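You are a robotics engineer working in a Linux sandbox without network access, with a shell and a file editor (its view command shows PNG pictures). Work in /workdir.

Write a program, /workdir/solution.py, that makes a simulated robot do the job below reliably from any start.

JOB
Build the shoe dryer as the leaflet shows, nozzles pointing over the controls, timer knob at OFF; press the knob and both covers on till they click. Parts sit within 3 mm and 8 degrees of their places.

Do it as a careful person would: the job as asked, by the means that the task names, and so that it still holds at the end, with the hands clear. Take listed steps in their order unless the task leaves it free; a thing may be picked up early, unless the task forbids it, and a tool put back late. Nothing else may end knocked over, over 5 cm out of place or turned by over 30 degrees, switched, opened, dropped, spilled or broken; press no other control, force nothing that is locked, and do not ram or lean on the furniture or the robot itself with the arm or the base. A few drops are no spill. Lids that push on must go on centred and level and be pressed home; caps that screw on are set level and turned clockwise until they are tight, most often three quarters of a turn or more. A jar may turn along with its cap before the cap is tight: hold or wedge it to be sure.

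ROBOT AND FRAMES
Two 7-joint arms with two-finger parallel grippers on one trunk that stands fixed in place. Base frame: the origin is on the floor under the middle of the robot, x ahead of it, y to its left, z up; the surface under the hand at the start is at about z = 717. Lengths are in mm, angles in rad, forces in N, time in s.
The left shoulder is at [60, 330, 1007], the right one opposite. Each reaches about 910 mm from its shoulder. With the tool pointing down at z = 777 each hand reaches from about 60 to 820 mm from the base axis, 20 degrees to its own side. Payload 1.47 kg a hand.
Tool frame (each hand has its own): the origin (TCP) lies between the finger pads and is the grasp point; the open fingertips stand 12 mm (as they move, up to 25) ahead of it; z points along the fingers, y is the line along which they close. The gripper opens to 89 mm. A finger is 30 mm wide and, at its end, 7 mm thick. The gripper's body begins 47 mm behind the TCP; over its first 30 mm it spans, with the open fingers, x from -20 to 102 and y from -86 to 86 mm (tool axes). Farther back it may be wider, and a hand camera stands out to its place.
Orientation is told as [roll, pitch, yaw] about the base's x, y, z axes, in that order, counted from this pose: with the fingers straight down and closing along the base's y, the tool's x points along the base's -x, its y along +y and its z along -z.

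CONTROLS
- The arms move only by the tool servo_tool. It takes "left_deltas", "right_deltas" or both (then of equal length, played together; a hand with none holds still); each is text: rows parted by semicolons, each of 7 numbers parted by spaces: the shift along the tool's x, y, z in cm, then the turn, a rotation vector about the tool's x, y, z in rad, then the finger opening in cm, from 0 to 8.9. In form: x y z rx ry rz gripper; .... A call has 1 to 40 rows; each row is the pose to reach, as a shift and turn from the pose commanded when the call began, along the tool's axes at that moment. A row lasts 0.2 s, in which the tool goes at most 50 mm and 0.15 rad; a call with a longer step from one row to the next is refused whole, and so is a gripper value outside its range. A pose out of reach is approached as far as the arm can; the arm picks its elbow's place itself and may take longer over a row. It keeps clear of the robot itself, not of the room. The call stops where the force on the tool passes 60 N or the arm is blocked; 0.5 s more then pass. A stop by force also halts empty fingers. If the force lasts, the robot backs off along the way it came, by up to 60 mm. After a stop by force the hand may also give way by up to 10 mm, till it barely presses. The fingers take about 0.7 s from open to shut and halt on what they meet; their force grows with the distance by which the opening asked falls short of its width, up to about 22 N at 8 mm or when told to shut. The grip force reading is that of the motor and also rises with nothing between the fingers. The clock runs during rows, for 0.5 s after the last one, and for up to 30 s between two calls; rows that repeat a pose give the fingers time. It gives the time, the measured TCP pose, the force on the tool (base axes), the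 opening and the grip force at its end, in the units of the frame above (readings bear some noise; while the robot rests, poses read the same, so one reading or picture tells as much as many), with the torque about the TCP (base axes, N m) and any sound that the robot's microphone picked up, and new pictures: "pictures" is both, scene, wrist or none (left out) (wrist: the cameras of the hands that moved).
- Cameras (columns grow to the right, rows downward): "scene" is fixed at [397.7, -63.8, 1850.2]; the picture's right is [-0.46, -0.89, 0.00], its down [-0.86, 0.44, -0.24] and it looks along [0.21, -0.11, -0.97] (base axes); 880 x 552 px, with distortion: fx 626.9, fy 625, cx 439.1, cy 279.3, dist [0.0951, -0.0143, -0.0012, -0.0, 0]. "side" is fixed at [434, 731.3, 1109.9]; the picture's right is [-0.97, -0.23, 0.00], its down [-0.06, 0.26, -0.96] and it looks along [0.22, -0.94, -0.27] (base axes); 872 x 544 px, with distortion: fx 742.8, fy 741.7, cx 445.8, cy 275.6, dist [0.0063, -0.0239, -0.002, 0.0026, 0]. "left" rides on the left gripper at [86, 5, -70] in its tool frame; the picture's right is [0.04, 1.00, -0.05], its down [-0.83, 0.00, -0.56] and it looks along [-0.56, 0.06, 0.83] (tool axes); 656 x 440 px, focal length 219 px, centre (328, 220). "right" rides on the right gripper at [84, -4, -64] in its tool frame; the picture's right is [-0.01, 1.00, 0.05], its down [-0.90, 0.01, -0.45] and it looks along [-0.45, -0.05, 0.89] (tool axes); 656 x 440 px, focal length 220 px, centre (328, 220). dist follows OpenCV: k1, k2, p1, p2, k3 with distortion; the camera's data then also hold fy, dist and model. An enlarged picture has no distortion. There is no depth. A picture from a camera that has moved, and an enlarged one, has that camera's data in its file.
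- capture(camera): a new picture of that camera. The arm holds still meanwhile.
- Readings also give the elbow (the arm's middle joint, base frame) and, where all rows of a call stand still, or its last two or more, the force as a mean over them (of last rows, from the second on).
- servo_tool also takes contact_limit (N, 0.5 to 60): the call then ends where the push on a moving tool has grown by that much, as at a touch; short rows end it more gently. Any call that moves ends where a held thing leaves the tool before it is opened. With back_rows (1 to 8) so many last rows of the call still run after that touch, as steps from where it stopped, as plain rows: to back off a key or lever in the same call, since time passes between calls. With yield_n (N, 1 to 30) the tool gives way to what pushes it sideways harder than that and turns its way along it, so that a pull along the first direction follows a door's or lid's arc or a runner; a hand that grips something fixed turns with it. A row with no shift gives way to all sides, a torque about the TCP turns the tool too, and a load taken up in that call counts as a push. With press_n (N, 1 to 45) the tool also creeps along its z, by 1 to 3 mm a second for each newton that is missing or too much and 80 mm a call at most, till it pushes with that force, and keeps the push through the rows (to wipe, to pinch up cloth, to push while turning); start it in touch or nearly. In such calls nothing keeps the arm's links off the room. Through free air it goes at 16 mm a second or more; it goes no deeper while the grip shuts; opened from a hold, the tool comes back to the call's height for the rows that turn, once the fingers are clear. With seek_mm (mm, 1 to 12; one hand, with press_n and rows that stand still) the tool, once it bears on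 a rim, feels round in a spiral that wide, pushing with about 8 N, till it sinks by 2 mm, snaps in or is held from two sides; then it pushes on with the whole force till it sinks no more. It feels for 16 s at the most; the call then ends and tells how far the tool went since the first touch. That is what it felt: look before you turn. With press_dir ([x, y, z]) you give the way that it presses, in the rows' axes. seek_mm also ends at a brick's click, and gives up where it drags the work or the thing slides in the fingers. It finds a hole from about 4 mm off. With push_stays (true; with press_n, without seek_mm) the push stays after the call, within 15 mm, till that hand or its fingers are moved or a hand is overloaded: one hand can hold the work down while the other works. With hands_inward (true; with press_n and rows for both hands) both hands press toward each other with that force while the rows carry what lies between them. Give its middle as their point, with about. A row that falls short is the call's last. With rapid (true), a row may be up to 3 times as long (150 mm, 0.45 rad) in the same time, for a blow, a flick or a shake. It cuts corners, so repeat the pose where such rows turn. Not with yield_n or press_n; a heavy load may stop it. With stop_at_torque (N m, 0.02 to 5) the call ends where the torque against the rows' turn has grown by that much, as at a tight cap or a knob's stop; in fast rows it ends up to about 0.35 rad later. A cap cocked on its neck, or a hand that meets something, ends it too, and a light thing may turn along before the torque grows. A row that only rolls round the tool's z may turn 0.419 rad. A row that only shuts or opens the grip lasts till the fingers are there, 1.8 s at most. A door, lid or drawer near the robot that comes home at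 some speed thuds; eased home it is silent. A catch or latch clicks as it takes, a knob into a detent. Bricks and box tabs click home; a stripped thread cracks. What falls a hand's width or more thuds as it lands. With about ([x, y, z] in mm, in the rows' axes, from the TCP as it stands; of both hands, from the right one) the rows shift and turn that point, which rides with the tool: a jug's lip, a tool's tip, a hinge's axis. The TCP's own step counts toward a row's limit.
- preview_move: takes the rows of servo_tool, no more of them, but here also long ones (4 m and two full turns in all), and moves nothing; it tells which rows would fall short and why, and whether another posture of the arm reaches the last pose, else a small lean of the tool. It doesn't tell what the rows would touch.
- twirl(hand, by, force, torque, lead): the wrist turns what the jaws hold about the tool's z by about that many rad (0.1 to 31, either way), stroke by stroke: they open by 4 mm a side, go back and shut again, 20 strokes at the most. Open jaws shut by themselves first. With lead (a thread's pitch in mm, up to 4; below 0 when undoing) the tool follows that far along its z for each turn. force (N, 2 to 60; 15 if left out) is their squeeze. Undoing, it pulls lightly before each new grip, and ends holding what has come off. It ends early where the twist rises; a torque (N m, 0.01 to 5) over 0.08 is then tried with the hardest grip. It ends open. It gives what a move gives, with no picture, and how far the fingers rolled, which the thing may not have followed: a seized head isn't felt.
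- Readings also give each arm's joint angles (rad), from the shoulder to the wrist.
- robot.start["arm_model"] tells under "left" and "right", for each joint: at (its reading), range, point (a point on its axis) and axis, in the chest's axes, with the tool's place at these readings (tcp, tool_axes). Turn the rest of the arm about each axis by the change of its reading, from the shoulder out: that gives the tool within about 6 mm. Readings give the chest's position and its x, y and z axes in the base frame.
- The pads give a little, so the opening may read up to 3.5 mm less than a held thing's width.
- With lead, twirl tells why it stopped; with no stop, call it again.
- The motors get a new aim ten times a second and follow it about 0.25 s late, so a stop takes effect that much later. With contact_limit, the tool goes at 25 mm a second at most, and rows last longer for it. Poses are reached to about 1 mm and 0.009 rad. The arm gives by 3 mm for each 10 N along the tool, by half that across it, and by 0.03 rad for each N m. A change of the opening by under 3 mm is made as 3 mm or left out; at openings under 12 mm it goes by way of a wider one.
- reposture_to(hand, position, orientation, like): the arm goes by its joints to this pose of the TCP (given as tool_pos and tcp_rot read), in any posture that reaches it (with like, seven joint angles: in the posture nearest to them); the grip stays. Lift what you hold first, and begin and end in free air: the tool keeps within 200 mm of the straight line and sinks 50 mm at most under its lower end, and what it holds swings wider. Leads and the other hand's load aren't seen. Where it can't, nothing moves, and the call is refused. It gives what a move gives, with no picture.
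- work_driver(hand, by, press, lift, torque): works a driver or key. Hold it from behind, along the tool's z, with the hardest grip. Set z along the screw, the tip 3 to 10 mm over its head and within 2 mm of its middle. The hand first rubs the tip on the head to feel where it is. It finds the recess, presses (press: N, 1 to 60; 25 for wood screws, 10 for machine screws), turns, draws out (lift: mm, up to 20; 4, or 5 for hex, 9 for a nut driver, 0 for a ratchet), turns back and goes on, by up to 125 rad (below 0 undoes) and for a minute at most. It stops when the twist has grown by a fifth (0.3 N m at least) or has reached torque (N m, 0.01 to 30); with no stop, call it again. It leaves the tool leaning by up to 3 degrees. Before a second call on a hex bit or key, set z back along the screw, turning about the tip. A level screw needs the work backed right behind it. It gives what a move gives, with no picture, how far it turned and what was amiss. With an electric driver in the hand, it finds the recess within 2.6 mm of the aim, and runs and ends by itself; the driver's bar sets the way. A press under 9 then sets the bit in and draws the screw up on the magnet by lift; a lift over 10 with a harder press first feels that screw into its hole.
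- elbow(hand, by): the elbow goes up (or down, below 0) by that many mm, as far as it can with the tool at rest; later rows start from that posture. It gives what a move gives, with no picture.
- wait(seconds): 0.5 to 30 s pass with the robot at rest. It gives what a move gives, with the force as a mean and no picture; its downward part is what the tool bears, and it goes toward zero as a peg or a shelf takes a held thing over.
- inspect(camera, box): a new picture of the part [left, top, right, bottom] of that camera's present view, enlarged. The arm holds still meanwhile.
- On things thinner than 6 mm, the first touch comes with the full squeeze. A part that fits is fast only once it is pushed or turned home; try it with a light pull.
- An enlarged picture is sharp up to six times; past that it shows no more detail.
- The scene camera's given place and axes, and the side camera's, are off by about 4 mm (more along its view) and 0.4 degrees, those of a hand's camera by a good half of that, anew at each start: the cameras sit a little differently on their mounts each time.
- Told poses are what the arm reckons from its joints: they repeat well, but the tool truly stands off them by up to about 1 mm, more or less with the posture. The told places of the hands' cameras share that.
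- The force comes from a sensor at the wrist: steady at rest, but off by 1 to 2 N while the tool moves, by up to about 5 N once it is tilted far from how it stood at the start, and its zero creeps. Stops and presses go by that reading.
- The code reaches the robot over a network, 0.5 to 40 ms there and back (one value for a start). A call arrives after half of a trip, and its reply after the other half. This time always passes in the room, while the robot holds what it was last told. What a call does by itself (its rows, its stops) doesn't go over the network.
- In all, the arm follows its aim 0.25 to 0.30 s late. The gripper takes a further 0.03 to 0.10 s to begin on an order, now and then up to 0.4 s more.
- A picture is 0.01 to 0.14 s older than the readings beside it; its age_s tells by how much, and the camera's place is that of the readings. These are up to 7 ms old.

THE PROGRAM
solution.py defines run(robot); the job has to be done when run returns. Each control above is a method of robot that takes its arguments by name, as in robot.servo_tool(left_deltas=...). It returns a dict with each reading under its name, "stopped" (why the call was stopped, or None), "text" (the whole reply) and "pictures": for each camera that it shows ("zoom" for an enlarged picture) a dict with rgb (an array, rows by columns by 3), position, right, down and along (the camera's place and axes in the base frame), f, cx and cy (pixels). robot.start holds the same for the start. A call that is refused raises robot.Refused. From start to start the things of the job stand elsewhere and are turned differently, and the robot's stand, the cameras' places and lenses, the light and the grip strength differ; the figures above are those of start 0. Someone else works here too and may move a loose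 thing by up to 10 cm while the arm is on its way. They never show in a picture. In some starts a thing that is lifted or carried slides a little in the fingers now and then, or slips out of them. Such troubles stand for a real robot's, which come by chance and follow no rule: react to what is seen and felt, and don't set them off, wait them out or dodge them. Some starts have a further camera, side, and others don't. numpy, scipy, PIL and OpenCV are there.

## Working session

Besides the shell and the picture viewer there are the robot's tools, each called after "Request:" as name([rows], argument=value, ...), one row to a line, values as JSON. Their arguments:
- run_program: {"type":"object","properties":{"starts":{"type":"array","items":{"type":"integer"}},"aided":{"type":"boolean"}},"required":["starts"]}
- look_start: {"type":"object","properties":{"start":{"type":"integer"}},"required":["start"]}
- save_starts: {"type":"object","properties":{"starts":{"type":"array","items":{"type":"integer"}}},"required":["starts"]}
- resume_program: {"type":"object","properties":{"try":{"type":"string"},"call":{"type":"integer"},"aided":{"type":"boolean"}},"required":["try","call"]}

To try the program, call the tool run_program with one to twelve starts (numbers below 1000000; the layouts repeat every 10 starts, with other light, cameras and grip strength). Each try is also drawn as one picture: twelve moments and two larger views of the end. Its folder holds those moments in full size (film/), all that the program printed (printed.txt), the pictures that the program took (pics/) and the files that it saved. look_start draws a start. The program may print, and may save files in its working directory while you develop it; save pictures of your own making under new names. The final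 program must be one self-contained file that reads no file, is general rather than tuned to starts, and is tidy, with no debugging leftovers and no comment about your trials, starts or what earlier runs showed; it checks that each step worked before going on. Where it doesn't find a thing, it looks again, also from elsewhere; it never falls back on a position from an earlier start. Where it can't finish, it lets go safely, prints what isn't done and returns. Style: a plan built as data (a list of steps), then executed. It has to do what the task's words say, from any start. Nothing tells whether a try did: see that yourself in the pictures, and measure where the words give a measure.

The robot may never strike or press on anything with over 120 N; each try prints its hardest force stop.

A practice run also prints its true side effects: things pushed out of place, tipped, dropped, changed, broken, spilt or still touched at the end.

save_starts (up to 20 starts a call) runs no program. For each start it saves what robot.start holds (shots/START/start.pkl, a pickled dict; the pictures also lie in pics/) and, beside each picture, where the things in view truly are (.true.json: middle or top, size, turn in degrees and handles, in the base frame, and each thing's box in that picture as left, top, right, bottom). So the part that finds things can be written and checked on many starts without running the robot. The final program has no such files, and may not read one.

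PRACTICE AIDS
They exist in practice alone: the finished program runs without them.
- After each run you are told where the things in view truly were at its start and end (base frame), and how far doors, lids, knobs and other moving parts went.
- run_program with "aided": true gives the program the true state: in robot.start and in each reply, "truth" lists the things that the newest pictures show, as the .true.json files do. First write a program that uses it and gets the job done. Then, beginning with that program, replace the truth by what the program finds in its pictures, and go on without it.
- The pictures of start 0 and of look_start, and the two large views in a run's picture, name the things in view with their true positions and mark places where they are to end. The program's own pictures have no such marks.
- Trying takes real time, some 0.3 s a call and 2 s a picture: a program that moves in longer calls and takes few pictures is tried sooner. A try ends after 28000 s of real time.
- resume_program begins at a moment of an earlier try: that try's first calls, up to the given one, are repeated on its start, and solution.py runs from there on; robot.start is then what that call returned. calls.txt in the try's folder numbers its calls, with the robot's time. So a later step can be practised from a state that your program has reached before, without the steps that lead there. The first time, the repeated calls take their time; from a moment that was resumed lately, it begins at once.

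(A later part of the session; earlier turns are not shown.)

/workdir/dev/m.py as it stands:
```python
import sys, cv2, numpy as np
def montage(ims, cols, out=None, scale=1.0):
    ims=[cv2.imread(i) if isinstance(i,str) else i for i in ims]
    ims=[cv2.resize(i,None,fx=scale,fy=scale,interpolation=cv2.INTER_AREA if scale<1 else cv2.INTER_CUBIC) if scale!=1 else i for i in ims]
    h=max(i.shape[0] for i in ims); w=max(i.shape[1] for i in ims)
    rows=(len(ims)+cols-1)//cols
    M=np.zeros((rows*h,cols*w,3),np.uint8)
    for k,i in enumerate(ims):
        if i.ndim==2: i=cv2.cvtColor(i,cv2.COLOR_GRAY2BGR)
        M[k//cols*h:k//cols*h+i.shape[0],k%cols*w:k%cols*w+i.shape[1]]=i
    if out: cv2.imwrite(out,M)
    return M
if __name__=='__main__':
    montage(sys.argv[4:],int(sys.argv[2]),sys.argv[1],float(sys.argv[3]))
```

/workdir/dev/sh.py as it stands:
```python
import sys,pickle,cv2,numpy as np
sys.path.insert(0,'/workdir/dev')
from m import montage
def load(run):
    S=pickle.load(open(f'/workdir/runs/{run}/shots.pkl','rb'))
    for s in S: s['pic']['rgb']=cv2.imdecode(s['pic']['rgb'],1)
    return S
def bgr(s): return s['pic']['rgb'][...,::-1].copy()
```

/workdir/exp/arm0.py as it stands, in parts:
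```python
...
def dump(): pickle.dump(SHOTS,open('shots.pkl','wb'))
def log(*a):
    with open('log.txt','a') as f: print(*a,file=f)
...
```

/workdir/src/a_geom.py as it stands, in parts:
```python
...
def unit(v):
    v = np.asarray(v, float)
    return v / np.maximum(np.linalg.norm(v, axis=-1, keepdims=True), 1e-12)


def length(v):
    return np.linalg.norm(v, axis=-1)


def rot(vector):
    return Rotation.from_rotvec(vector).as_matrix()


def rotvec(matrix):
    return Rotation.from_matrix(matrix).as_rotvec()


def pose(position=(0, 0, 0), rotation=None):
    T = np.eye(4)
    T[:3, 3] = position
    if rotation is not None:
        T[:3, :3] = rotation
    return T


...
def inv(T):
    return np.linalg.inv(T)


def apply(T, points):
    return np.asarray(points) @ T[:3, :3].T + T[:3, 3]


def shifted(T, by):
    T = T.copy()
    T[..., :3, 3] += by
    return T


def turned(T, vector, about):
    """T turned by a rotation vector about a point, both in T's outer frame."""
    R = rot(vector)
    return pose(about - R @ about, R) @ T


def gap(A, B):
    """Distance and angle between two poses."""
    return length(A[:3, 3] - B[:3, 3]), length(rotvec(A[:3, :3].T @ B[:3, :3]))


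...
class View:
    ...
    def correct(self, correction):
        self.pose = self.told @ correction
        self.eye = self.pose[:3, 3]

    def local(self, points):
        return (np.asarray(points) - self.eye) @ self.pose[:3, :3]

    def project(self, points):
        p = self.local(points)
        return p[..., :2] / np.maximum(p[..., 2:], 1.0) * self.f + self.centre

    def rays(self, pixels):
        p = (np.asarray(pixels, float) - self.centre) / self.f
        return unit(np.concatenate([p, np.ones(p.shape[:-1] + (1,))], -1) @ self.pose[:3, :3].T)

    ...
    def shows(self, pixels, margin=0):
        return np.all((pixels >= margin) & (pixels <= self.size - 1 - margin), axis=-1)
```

View /workdir/v/a.png

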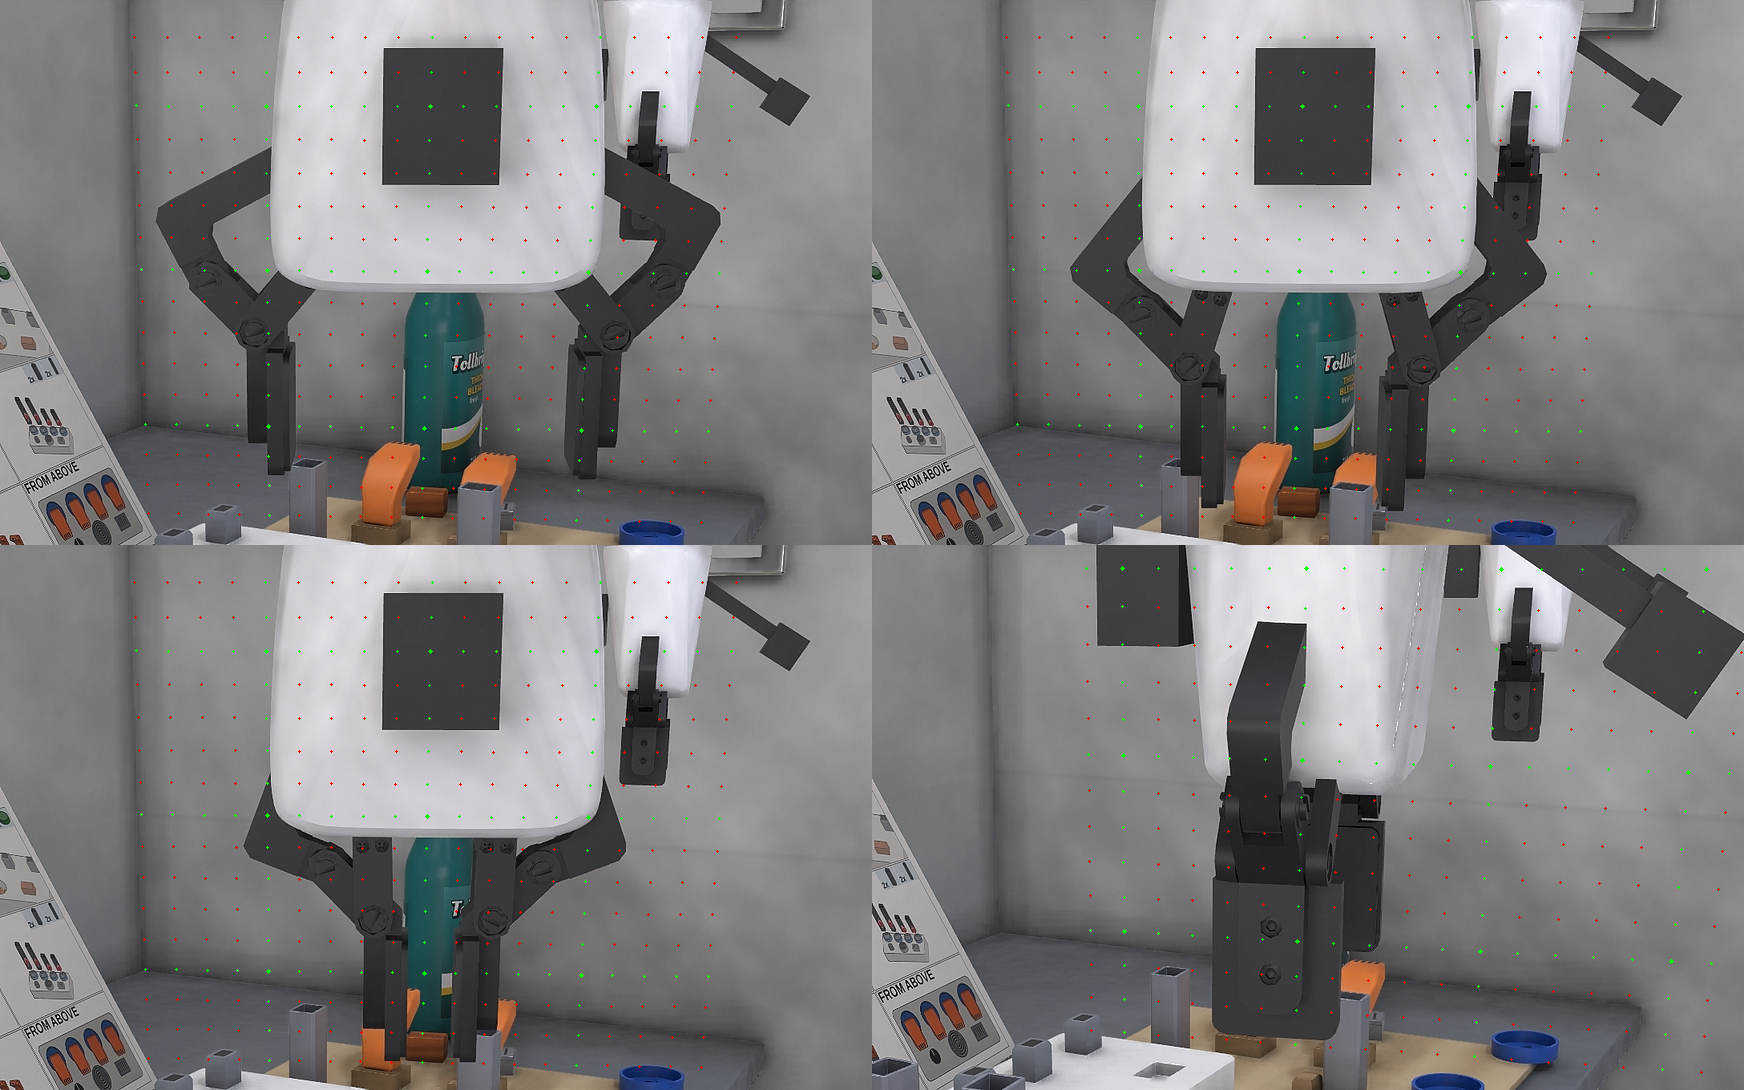

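```bash
cd /workdir; cat > src/b_shape.py <<'E'


# ======================================================================================
# Shapes: triangle meshes with the lines that a camera sees of them
# ======================================================================================

def circle(diameter, z, x=0.0, y=0.0):
    a = (np.arange(32) + 0.5) * np.pi / 16
    r = 0.5015 * diameter
    return np.column_stack([x + r * np.cos(a), y + r * np.sin(a), np.full(32, z)])


def oblong(width, depth, z, corner=0.0, x=0.0, y=0.0, per_corner=1):
    """A rectangle, counter-clockwise, with so many points on each rounded corner."""
    points = []
    for k, (sx, sy) in enumerate([(1, 1), (-1, 1), (-1, -1), (1, -1)]):
        for a in (k + np.linspace(0, 1, per_corner)) * np.pi / 2:
            points.append([x + sx * (width / 2 - corner) + corner * np.cos(a),
                           y + sy * (depth / 2 - corner) + corner * np.sin(a), z])
    return np.array(points)


def loft(rings, bored=False):
    """The skin over rings, from the outer foot upward. Bored: the last joins the first."""
    n, m = len(rings[0]), len(rings)
    faces = []
    for k in range(m if bored else m - 1):
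        for i in range(n):
            low, high, j = k * n, (k + 1) % m * n, (i + 1) % n
            faces += [(low + i, low + j, high + j), (low + i, high + j, high + i)]
    if not bored:
        top = (m - 1) * n
        for i in range(1, n - 1):
            faces += [(0, i + 1, i), (top, top + i, top + i + 1)]
    return np.vstack(rings), np.array(faces)


def hull(points):
    points = np.asarray(points, float)
    skin = ConvexHull(points)
    faces = skin.simplices.copy()
    a, b, c = points[faces].transpose(1, 0, 2)
    inward = np.sum(np.cross(b - a, c - a) * skin.equations[:, :3], 1) < 0
    faces[inward] = faces[inward, ::-1]
    return points, faces


def box(low, high):
    return hull(list(itertools.product(*zip(low, high))))


def thin_out(points, spacing):
    """Indices of one point in each cell of a grid."""
    return np.sort(np.unique(np.floor(points / spacing + 0.5), axis=0, return_index=True)[1])


class Shape:
    """Solids, and marks on them: (ring, shade), with shade -1 for dark inside, 1 for light."""

    def __init__(self, solids, marks=(), spacing=1.6):
        starts = np.cumsum([0] + [len(v) for v, _ in solids] + [len(r) for r, _ in marks])
        self.vertices = np.vstack([v for v, _ in solids] + [r for r, _ in marks])
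        faces = np.vstack([f + start for (_, f), start in zip(solids, starts)])
        self.triangles = self.vertices[faces]
        a, b, c = self.triangles.transpose(1, 0, 2)
        self.areas = length(np.cross(b - a, c - a)) / 2
        self.normals = unit(np.cross(b - a, c - a))
        self.middle = (self.vertices.min(0) + self.vertices.max(0)) / 2
        self.radius = length(self.vertices - self.middle).max()
        self.corners = self.vertices[ConvexHull(self.vertices).vertices]
        self.spacing = spacing
        if spacing:
            self._sample_lines(faces, marks, starts[len(solids):])
            self._sample_skin()

    def _sample_lines(self, faces, marks, starts):
        owner = {(f[k], f[(k + 1) % 3]): n for n, f in enumerate(faces.tolist()) for k in range(3)}
        lines = []
        for (i, j), n in owner.items():
            if i < j and (j, i) in owner:
                left, right = self.normals[n], self.normals[owner[j, i]]
                if left @ right < 0.9999:
                    lines.append((i, j, left, right, 0))
        for (ring, shade), start in zip(marks, starts):
            normal = unit(np.cross(ring, np.roll(ring, -1, 0)).sum(0))
            lines += [(start + i, start + (i + 1) % len(ring), normal, normal, shade) for i in range(len(ring))]
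        first, last, left, right, shade = map(np.array, zip(*lines))
        span = self.vertices[last] - self.vertices[first]
        counts = np.floor(length(span) / self.spacing + 0.6).astype(int)
        line = np.repeat(np.arange(len(lines)), counts)
        along = np.concatenate([(np.arange(n) + 0.5) / max(n, 1) for n in counts])
        self.points = self.vertices[first[line]] + along[:, None] * span[line]
        self.tangents = unit(span[line])
        self.left, self.right, self.shade = left[line], right[line], shade[line]
        self.sharp = np.sum(self.left * self.right, 1) < 0.55
        self.ends = first[line], last[line], along  #DEV

    def _sample_skin(self):
        dice = np.random.default_rng(0)
        face = dice.choice(len(self.areas), int(self.areas.sum() / 2), p=self.areas / self.areas.sum())
        points = np.einsum("nk,nkd->nd", dice.dirichlet([1, 1, 1], len(face)), self.triangles[face])
        keep = thin_out(points, 4.0)
        self.skin, self.skin_normals = points[keep], self.normals[face[keep]]
        rim = np.vstack([self.corners, self.points])
        self.cloud = np.vstack([rim[thin_out(rim, 2.5)], self.skin])

    def hides(self, eye, points):
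        """Which points lie behind this shape as seen from the eye; all in its own frame."""
        sight = points - eye
        distance = length(sight)
        middle = self.middle - eye
        reach = np.clip(sight @ middle / distance, 0, distance)
        near = length(sight * (reach / distance)[:, None] - middle) < self.radius
        hidden = np.zeros(len(points), bool)
        if near.any():
            a, b, c = (self.triangles - eye).transpose(1, 0, 2)
            volume = np.sum(a * np.cross(b, c), 1)
            front = volume < -1e-3
            a, b, c, volume = a[front], b[front], c[front], volume[front, None]
            u, v, w = (sight[near] @ (np.cross(p, q) / volume).T for p, q in ((b, c), (c, a), (a, b)))
            behind = u + v + w > 1 + 1.2 / distance[near, None]
            hidden[near] = (behind & (u >= 0) & (v >= 0) & (w >= 0)).any(1)
        return hidden

    def lines_seen(self, eye):
        """Indices of the line points in sight of the eye, and how much each is to be trusted."""
        sight = unit(eye - self.points)
        left, right = np.sum(sight * self.left, 1), np.sum(sight * self.right, 1)
        outline = left * right < 0
        facing = np.minimum(left, right)
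        trust = np.where(self.shade != 0, 1.0 * (facing > 0.25), outline + 0.4 * (self.sharp & (facing > 0.05)))
        index = np.flatnonzero(trust)
        index = index[~self.hides(eye, self.points[index])]
        return index, trust[index]
E
cat > src/d_edges.py <<'E'


# ======================================================================================
# Fitting shapes to the edges in pictures
# ======================================================================================

OPPONENT = np.array([[0.33, 0.34, 0.33], [1.3, -1.3, 0.0], [0.55, 0.55, -1.1]], np.float32)


class Photo(View):
    """A view prepared for edge search. Screens are (shape, pose) pairs that block the sight."""

    def __init__(self, picture, correction=None, screens=()):
        super().__init__(picture, correction)
        self.screens = list(screens)
        self.tones = np.log(self.rgb.astype(np.float32) + 18) @ OPPONENT.T
        self._blurred = {}

    def blurred(self, sigma):
        level = max(0, int(round(2 * np.log2(max(sigma, 0.1) / 0.8))))
        if level not in self._blurred:
            self._blurred[level] = cv2.GaussianBlur(self.tones, (0, 0), 0.8 * 2 ** (level / 2))
        return self._blurred[level]

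    def open_to(self, points, others=()):
        """Which points lie in the picture with nothing known before them."""
        clear = self.shows(self.project(points), 3) & (self.local(points)[:, 2] > 10)
        for shape, T in [*self.screens, *others]:
            back = inv(T)
            clear[clear] = ~shape.hides(apply(back, self.eye), apply(back, points[clear]))
        return clear

    def lines_of(self, shape, T, others=()):
        index, trust = shape.lines_seen(apply(inv(T), self.eye))
        clear = self.open_to(apply(T, shape.points[index]), others)
        return index[clear], trust[clear]

    def match(self, shape, T, index, reach):
        """For each line point, the nearest good edge within reach (mm).

        Gives the normal of the plane through the eye and that edge, and the edge's clearness.
        """
        points, tangents = apply(T, shape.points[index]), shape.tangents[index] @ T[:3, :3].T
        pixels = self.project(points)
        along = unit(self.project(points + 0.1 * tangents) - pixels)
        across = along[:, ::-1] * [1, -1]
        aside = unit(np.cross(points - self.eye, tangents))
        per_mm = np.abs(np.sum((self.project(points + aside) - pixels) * across, 1))
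        step = np.maximum(reach * per_mm / 8, 0.3)
        sigma = max(0.8, 0.8 * np.median(step))
        slots = np.arange(-9, 10)
        centres = pixels[:, None] + (step[:, None] * slots)[..., None] * across[:, None]
        image = self.blurred(sigma)

        def tone(ahead, beside):
            at = (centres + sigma * (ahead * along + beside * across)[:, None]).astype(np.float32)
            return cv2.remap(image, at, None, cv2.INTER_LINEAR, borderMode=cv2.BORDER_REPLICATE)

        a, b, c, d = tone(1.5, 1), tone(-1.5, 1), tone(1.5, -1), tone(-1.5, -1)
        rise, drift = (a + b - c - d) / 2, (a + c - b - d) / 3
        strength = np.maximum(length(rise) - length(drift), 0)
        strength *= shape.shade[index, None] * rise[..., 0] >= 0
        before, here, after = strength[:, :-2], strength[:, 1:-1], strength[:, 2:]
        clearness = here ** 2 / (here ** 2 + 0.035 ** 2) * ((here >= before) & (here > after))
        best = np.argmax(clearness * here ** 0.35 * np.exp(-0.5 * (slots[1:-1] / 5.5) ** 2), 1)
        rows = np.arange(len(index))
        before, here, after = before[rows, best], here[rows, best], after[rows, best]
        fine = np.clip((after - before) / np.maximum(2 * (2 * here - before - after), 1e-6), -0.5, 0.5)
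        found = pixels + ((slots[1:-1][best] + fine) * step)[:, None] * across
        return unit(np.cross(self.rays(found), tangents)), clearness[rows, best]

    def grain(self, point):
        """The size of a pixel at this point."""
        return self.local(point)[2] / self.f


@dataclass
class Fit:
    pose: np.ndarray
    support: float      # share of the lines in sight that lie on an edge
    seen: float         # length of the lines in sight
    doubt: float        # standard error of the place, in its worst direction


def nudged(T, step, about):
    return shifted(turned(T, step[3:], about), step[:3])


def edge_support(shape, T, photos, lines):
    good = total = 0.0
    for photo, (index, trust) in zip(photos, lines):
        if len(index):
            slack = max(0.55, 1.1 * photo.grain(T[:3, 3]))
            planes, clearness = photo.match(shape, T, index, 1.8 * slack)
            miss = np.sum(planes * (apply(T, shape.points[index]) - photo.eye), 1)
            good += np.sum(trust * clearness / (1 + (miss / slack) ** 4))
            total += trust.sum()
    return good / max(total, 1.0), total * shape.spacing


def fit_shape(shape, T, photos, stiffness, others=(), reaches=(4, 2.5, 1.5, 1, 0.7), prior=None):
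    """Moves the pose T till the shape's lines lie on the photos' edges.

    A spring of this 6 x 6 stiffness (shift of the middle, then turn) ties it to the prior.
    """
    prior = T if prior is None else prior
    lines, lines_at, information = None, T, stiffness
    for reach in reaches:
        if lines is None or np.dot(gap(T, lines_at), (1, 40)) > 2:
            lines, lines_at = [photo.lines_of(shape, T, others) for photo in photos], T
        found = [(shape.points[index], trust, *photo.match(shape, T, index, reach), photo)
                 for photo, (index, trust) in zip(photos, lines) if len(index)]
        if not found:
            break
        own = np.vstack([f[0] for f in found])
        planes = np.vstack([f[2] for f in found])
        levels = np.concatenate([f[2] @ f[4].eye for f in found])
        noise = np.concatenate([np.full(len(f[0]), np.hypot(0.2, 0.5 * f[4].grain(T[:3, 3]))) for f in found])
        trust = np.concatenate([f[1] * f[3] for f in found]) * shape.spacing / 8 / noise ** 2
        for width in (0.6, 0.4, 0.3):
            points, middle = apply(T, own), apply(T, shape.middle)
            miss = np.sum(planes * points, 1) - levels
            weight = trust / (1 + (miss / np.maximum(width * reach, 1.5 * noise)) ** 2) ** 2 / max(1, reach) ** 2
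            slope = np.hstack([planes, np.cross(points - middle, planes)])
            strain = np.r_[middle - apply(prior, shape.middle), rotvec(T[:3, :3] @ prior[:3, :3].T)]
            information = slope.T @ (slope * weight[:, None]) + stiffness
            T = nudged(T, -np.linalg.solve(information, slope.T @ (weight * miss) + stiffness @ strain), middle)
    if lines is None or np.dot(gap(T, lines_at), (1, 40)) > 1:
        lines = [photo.lines_of(shape, T, others) for photo in photos]
    doubt = np.sqrt(np.linalg.eigvalsh(np.linalg.inv(information)[:3, :3]).max())
    return Fit(T, *edge_support(shape, T, photos, lines), doubt)


def spring(shift, turn, axes=np.eye(3)):
    """Stiffness for these standard errors (mm, degrees) along and about the given axes."""
    frame = np.kron(np.eye(2), axes)
    errors = np.r_[np.broadcast_to(shift, 3), np.radians(np.broadcast_to(turn, 3))]
    return frame @ np.diag(errors ** -2.0) @ frame.T
E
cat > dev/lib.py <<'E'
import sys,json,time,pickle; sys.path.insert(0,'/workdir/dev')
from sh import *
for f in ('a_geom','b_shape','d_edges'): exec(open(f'/workdir/src/{f}.py').read())
np.set_printoptions(precision=2,suppress=True,linewidth=200)
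def draw(ph,items,scale=1,others=()):
    im=cv2.resize(ph.rgb[...,::-1],None,fx=scale,fy=scale,interpolation=cv2.INTER_CUBIC).copy()
    for shape,T in items:
        idx,tr=ph.lines_of(shape,T,others)
        for q,t in zip((ph.project(apply(T,shape.points[idx]))+0.5)*scale-0.5,tr):
            cv2.circle(im,tuple(np.round(q*16).astype(int)),14,(0,255,0) if t>0.5 else (0,255,255),-1,cv2.LINE_AA,4)
    return im
def shapefit(build,par,free,obs,poses,corr,fitcorr=False,reaches=(4,3,2,1.5,1,1,.7),flat=(),viewsig=0.4,others=lambda k:()):
    """obs: list of (photo, cam, posekey)"""
    par=dict(par); poses=dict(poses); corr=dict(corr); par0=dict(par)
    pk=list(poses); ck=list(corr) if fitcorr else []
    off=np.zeros((len(obs),6))
    def C(v): return pose(v[:3],rot(v[3:]/100))
    for reach in reaches:
        sh=Shape(*build(par)); M=[]
        def verts(p):
            s,m=build(p)[:2]; return np.vstack([v for v,_ in s]+[r for r,_ in m])
        dV=[(verts({**par,k:par[k]+0.01})-sh.vertices)/0.01 for k in free]
        i,j,t=sh.ends; dP=np.array([d[i]*(1-t[:,None])+d[j]*t[:,None] for d in dV]).reshape(len(free),len(i),3)
        for n,(ph,cam,k) in enumerate(obs):
            ph.correct(C(corr[cam])@C(off[n])); idx,tr=ph.lines_of(sh,poses[k],others(k))
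            if len(idx)<5: continue
            pl,cl=ph.match(sh,poses[k],idx,reach); M.append((n,idx,pl@ph.pose[:3,:3],np.sqrt(tr*cl)))
        nf=len(free)
        def un(x):
            ps={k:nudged(poses[k],x[nf+6*a:nf+6*a+6]*[1,1,1,.01,.01,.01],poses[k][:3,3]) for a,k in enumerate(pk)}
            o=nf+6*len(pk); cs=dict(corr); cs.update({k:corr[k]+x[o+6*a:o+6*a+6] for a,k in enumerate(ck)})
            return ps,cs,off+x[o+6*len(ck):].reshape(-1,6)
        def res(x):
            ps,cs,of=un(x); P=sh.points+np.tensordot(x[:nf],dP,1); r=[]
            for n,idx,pl,w in M:
                ph,cam,k=obs[n]; r.append(np.sum(pl*apply(inv(ph.told@C(cs[cam])@C(of[n]))@ps[k],P[idx]),1))
            pr=[(of/([viewsig]*3+[viewsig/4]*3)).ravel(),np.array([(par[k]+x[a]-par0[k])/3 for a,k in enumerate(free)])]+[cs[k]/[3,3,3,.5,.5,.5] for k in ck]+[ps[k][:2,2]*1000 for k in flat]+[x[nf:nf+6*len(pk)]/20]
            return np.concatenate(r),np.concatenate(pr)
        x=np.zeros(nf+6*(len(pk)+len(ck)+len(obs))); W=np.concatenate([m[3] for m in M])
        r0,p0=res(x); J=[res(x+e*1e-3) for e in np.eye(len(x))]
        Jr=np.array([(a-r0)/1e-3 for a,b in J]).T; Jp=np.array([(b-p0)/1e-3 for a,b in J]).T
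        for wd in (.6,.4,.3,.3):
            r=r0+Jr@x; w=W**2/(1+(r/max(wd*reach,.25))**2)**2/.5**2/max(1,reach)**2
            x=-np.linalg.solve(Jr.T@(Jr*w[:,None])+Jp.T@Jp,Jr.T@(w*r0)+Jp.T@p0)
        r=r0+Jr@x
        poses,corr,off=un(x)
        for a,k in enumerate(free): par[k]=round(float(par[k]+x[a]),2)
    print('median |r| %.3f'%np.median(np.abs(r[W>.5])),'off rms',off.std(0))
    for n,(ph,cam,k) in enumerate(obs): ph.correct(C(corr[cam])@C(off[n]))
    return par,poses,corr,Shape(*build(par))
E
cat > dev/f1.py <<'E'
from lib import *
S=load('004_start0')+load('003_start0')
class NS:
    def __init__(s,d): s.__dict__=d
def base(p):
    p=NS(dict(p))
    body=loft([oblong(p.W,p.D,-p.H,p.R,per_corner=8),oblong(p.W,p.D,-p.c,p.R,per_corner=8),oblong(p.W-2*p.c,p.D-2*p.c,0,p.R-p.c,per_corner=8),circle(p.wd,0,0,p.wy),circle(p.wd,-p.wz,0,p.wy)])
    xs=np.array([-1.5,-.5,.5,1.5])*p.sp
    sp=[loft([oblong(p.sw,p.sd,0,0,x,p.sy),oblong(p.sw,p.sd,p.sh-p.ch,0,x,p.sy),oblong(p.sw-2*p.cw,p.sd-2*p.cw,p.sh,0,x,p.sy)]) for x in xs]
    sh=loft([circle(p.kd,0,p.kx,p.ky),circle(p.kd,p.kh-2,p.kx,p.ky),circle(p.kd-2,p.kh,p.kx,p.ky)])
    pin=loft([circle(p.pd,-p.wz,0,p.wy),circle(p.pd,p.ph-2,0,p.wy),circle(p.pd-2,p.ph,0,p.wy)])
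    marks=[(oblong(p.mw,p.md,p.sh+.1,0,x,p.sy),-1) for x in xs]+[(oblong(p.qw,p.qd,0,0,p.qx,p.qy),-1)]
    return [body,*sp,sh,pin],marks,2.0
par=dict(W=292,D=147,H=35,R=14,c=1,wd=45.5,wy=-38,wz=28,sp=72,sw=24,sd=18.5,sy=38.5,sh=22,ch=4,cw=2,kd=6,kx=-88,ky=-38,kh=11,pd=5,ph=-10,mw=16,md=11,qw=35.6,qd=24,qx=88,qy=-38)
a=np.radians(-103.57); T=pose([789.5,-238.1,761],rot(Z*a))@pose([0,-38.5,0])
obs=[(Photo(s['pic']),s['cam'],'b') for s in S if s['tag']=='base']
sh=Shape(*base(par))
t=time.time(); f=fit_shape(sh,T,[o[0] for o in obs],spring(20,(.1,.1,5)),reaches=(12,8,6,4,3)); print(time.time()-t,f)
par,poses,corr,sh=shapefit(base,par,list(par),obs,{'b':f.pose},{'left':np.zeros(6),'right':np.zeros(6)},True,flat=['b'],reaches=(5,4,3,2,2,1.5,1))
print(par,poses,corr)
obs2=obs+[(Photo(s['pic']),s['cam'],'b') for s in S if s['tag'] in('well','pocket','shaft','spig')][::2]
par,poses,corr,sh=shapefit(base,par,list(par),obs2,poses,corr,True,flat=['b'],reaches=(1.5,1,.7))
print(par,poses,corr)
pickle.dump((par,poses,corr),open('dev/base0.pkl','wb'))
montage([draw(obs[i][0],[(sh,poses['b'])],1.4) for i in (3,7,8,10)],2,'v/a.png')
E
cd /workdir; time PYTHONPATH=dev python3 dev/f1.py
```

```text
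Traceback (most recent call last):
  File "/workdir/dev/f1.py", line 1, in <module>
    from lib import *
  File "/workdir/dev/lib.py", line 2, in <module>
    from sh import *
  File "/workdir/dev/sh.py", line 1, in <module>
    import sys,pickle,cv2,numpy as np
ModuleNotFoundError: No module named 'cv2'

real	0m0.048s
user	0m0.043s
sys	0m0.000s
```

View /workdir/v/a.png

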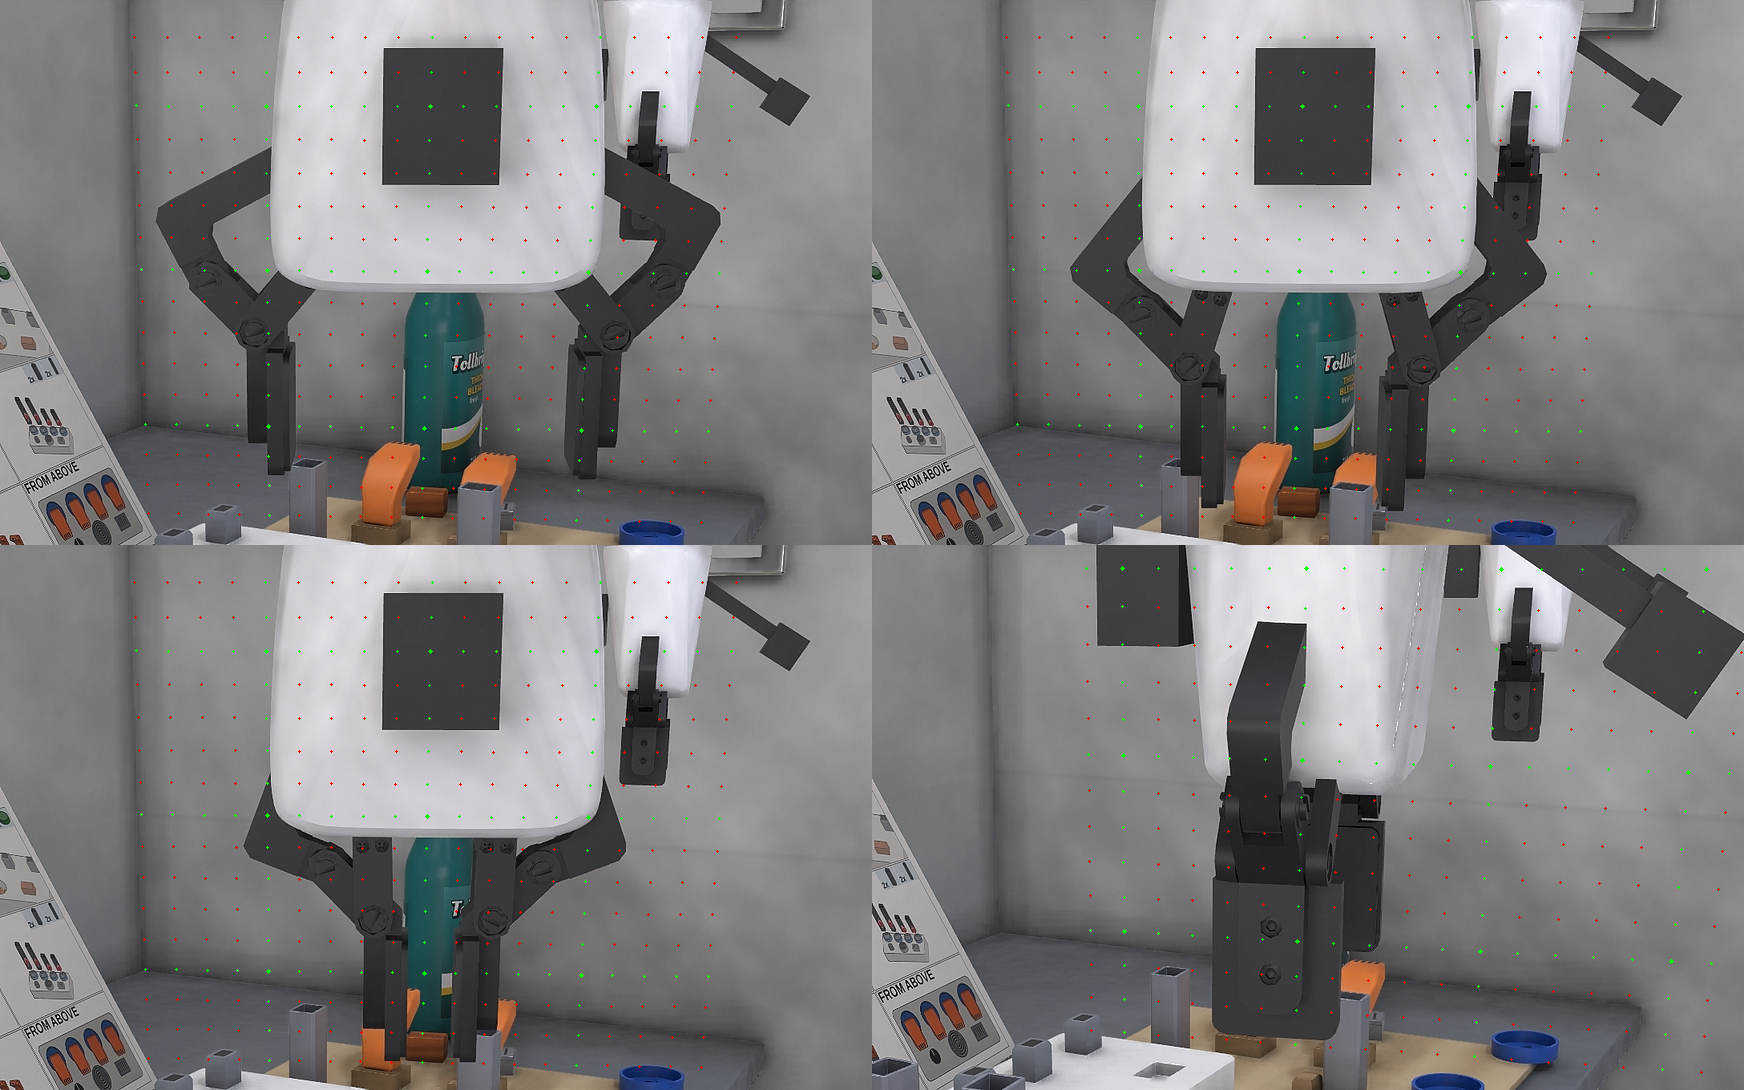

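```bash
cd /workdir; rm v/a.png; time python3 dev/f1.py
```

```text
0.9556210041046143 Fit(pose=array([[  -0.23,    0.97,   -0.  ,  745.74],
       [  -0.97,   -0.23,   -0.  , -226.03],
       [  -0.  ,    0.  ,    1.  ,  770.56],
       [   0.  ,    0.  ,    0.  ,    1.  ]]), support=np.float64(0.31917785905389984), seen=np.float64(28748.000000000007), doubt=np.float64(0.0914919130166157))
median |r| 0.072 off rms [0.23 0.17 0.11 0.04 0.07 0.05]
{'W': 289.42, 'D': 144.68, 'H': 42.46, 'R': 11.8, 'c': 0.25, 'wd': 44.22, 'wy': -36.57, 'wz': 29.99, 'sp': 71.39, 'sw': 23.21, 'sd': 17.37, 'sy': 35.86, 'sh': 24.13, 'ch': 3.5, 'cw': 1.35, 'kd': 5.5, 'kx': -86.75, 'ky': -36.51, 'kh': 9.9, 'pd': 5.13, 'ph': -10.04, 'mw': 15.19, 'md': 9.34, 'qw': 35.63, 'qd': 23.98, 'qx': 86.66, 'qy': -36.56} {'b': array([[  -0.23,    0.97,    0.  ,  743.48],
       [  -0.97,   -0.23,   -0.  , -226.93],
       [  -0.  ,   -0.  ,    1.  ,  770.97],
       [   0.  ,    0.  ,    0.  ,    1.  ]])} {'left': array([-0.61, -1.08,  2.74,  0.21,  0.08, -0.49]), 'right': array([ 1.98,  1.44,  2.69, -0.03,  0.02,  0.12])}
median |r| 0.065 off rms [0.24 0.17 0.1  0.03 0.05 0.04]
{'W': 289.24, 'D': 144.59, 'H': 42.4, 'R': 11.79, 'c': 0.25, 'wd': 44.26, 'wy': -36.59, 'wz': 30.09, 'sp': 71.35, 'sw': 23.21, 'sd': 17.35, 'sy': 35.84, 'sh': 24.12, 'ch': 3.51, 'cw': 1.36, 'kd': 5.6, 'kx': -86.72, 'ky': -36.52, 'kh': 9.9, 'pd': 5.06, 'ph': -9.94, 'mw': 15.18, 'md': 9.33, 'qw': 35.62, 'qd': 23.98, 'qx': 86.61, 'qy': -36.55} {'b': array([[  -0.23,    0.97,    0.  ,  743.45],
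       [  -0.97,   -0.23,   -0.  , -226.95],
       [  -0.  ,   -0.  ,    1.  ,  771.13],
       [   0.  ,    0.  ,    0.  ,    1.  ]])} {'left': array([-0.52, -1.21,  2.85,  0.19,  0.09, -0.46]), 'right': array([ 1.99,  1.48,  2.65, -0.03,  0.02,  0.13])}
real	0m9.774s
user	0m13.539s
sys	0m1.032s
```

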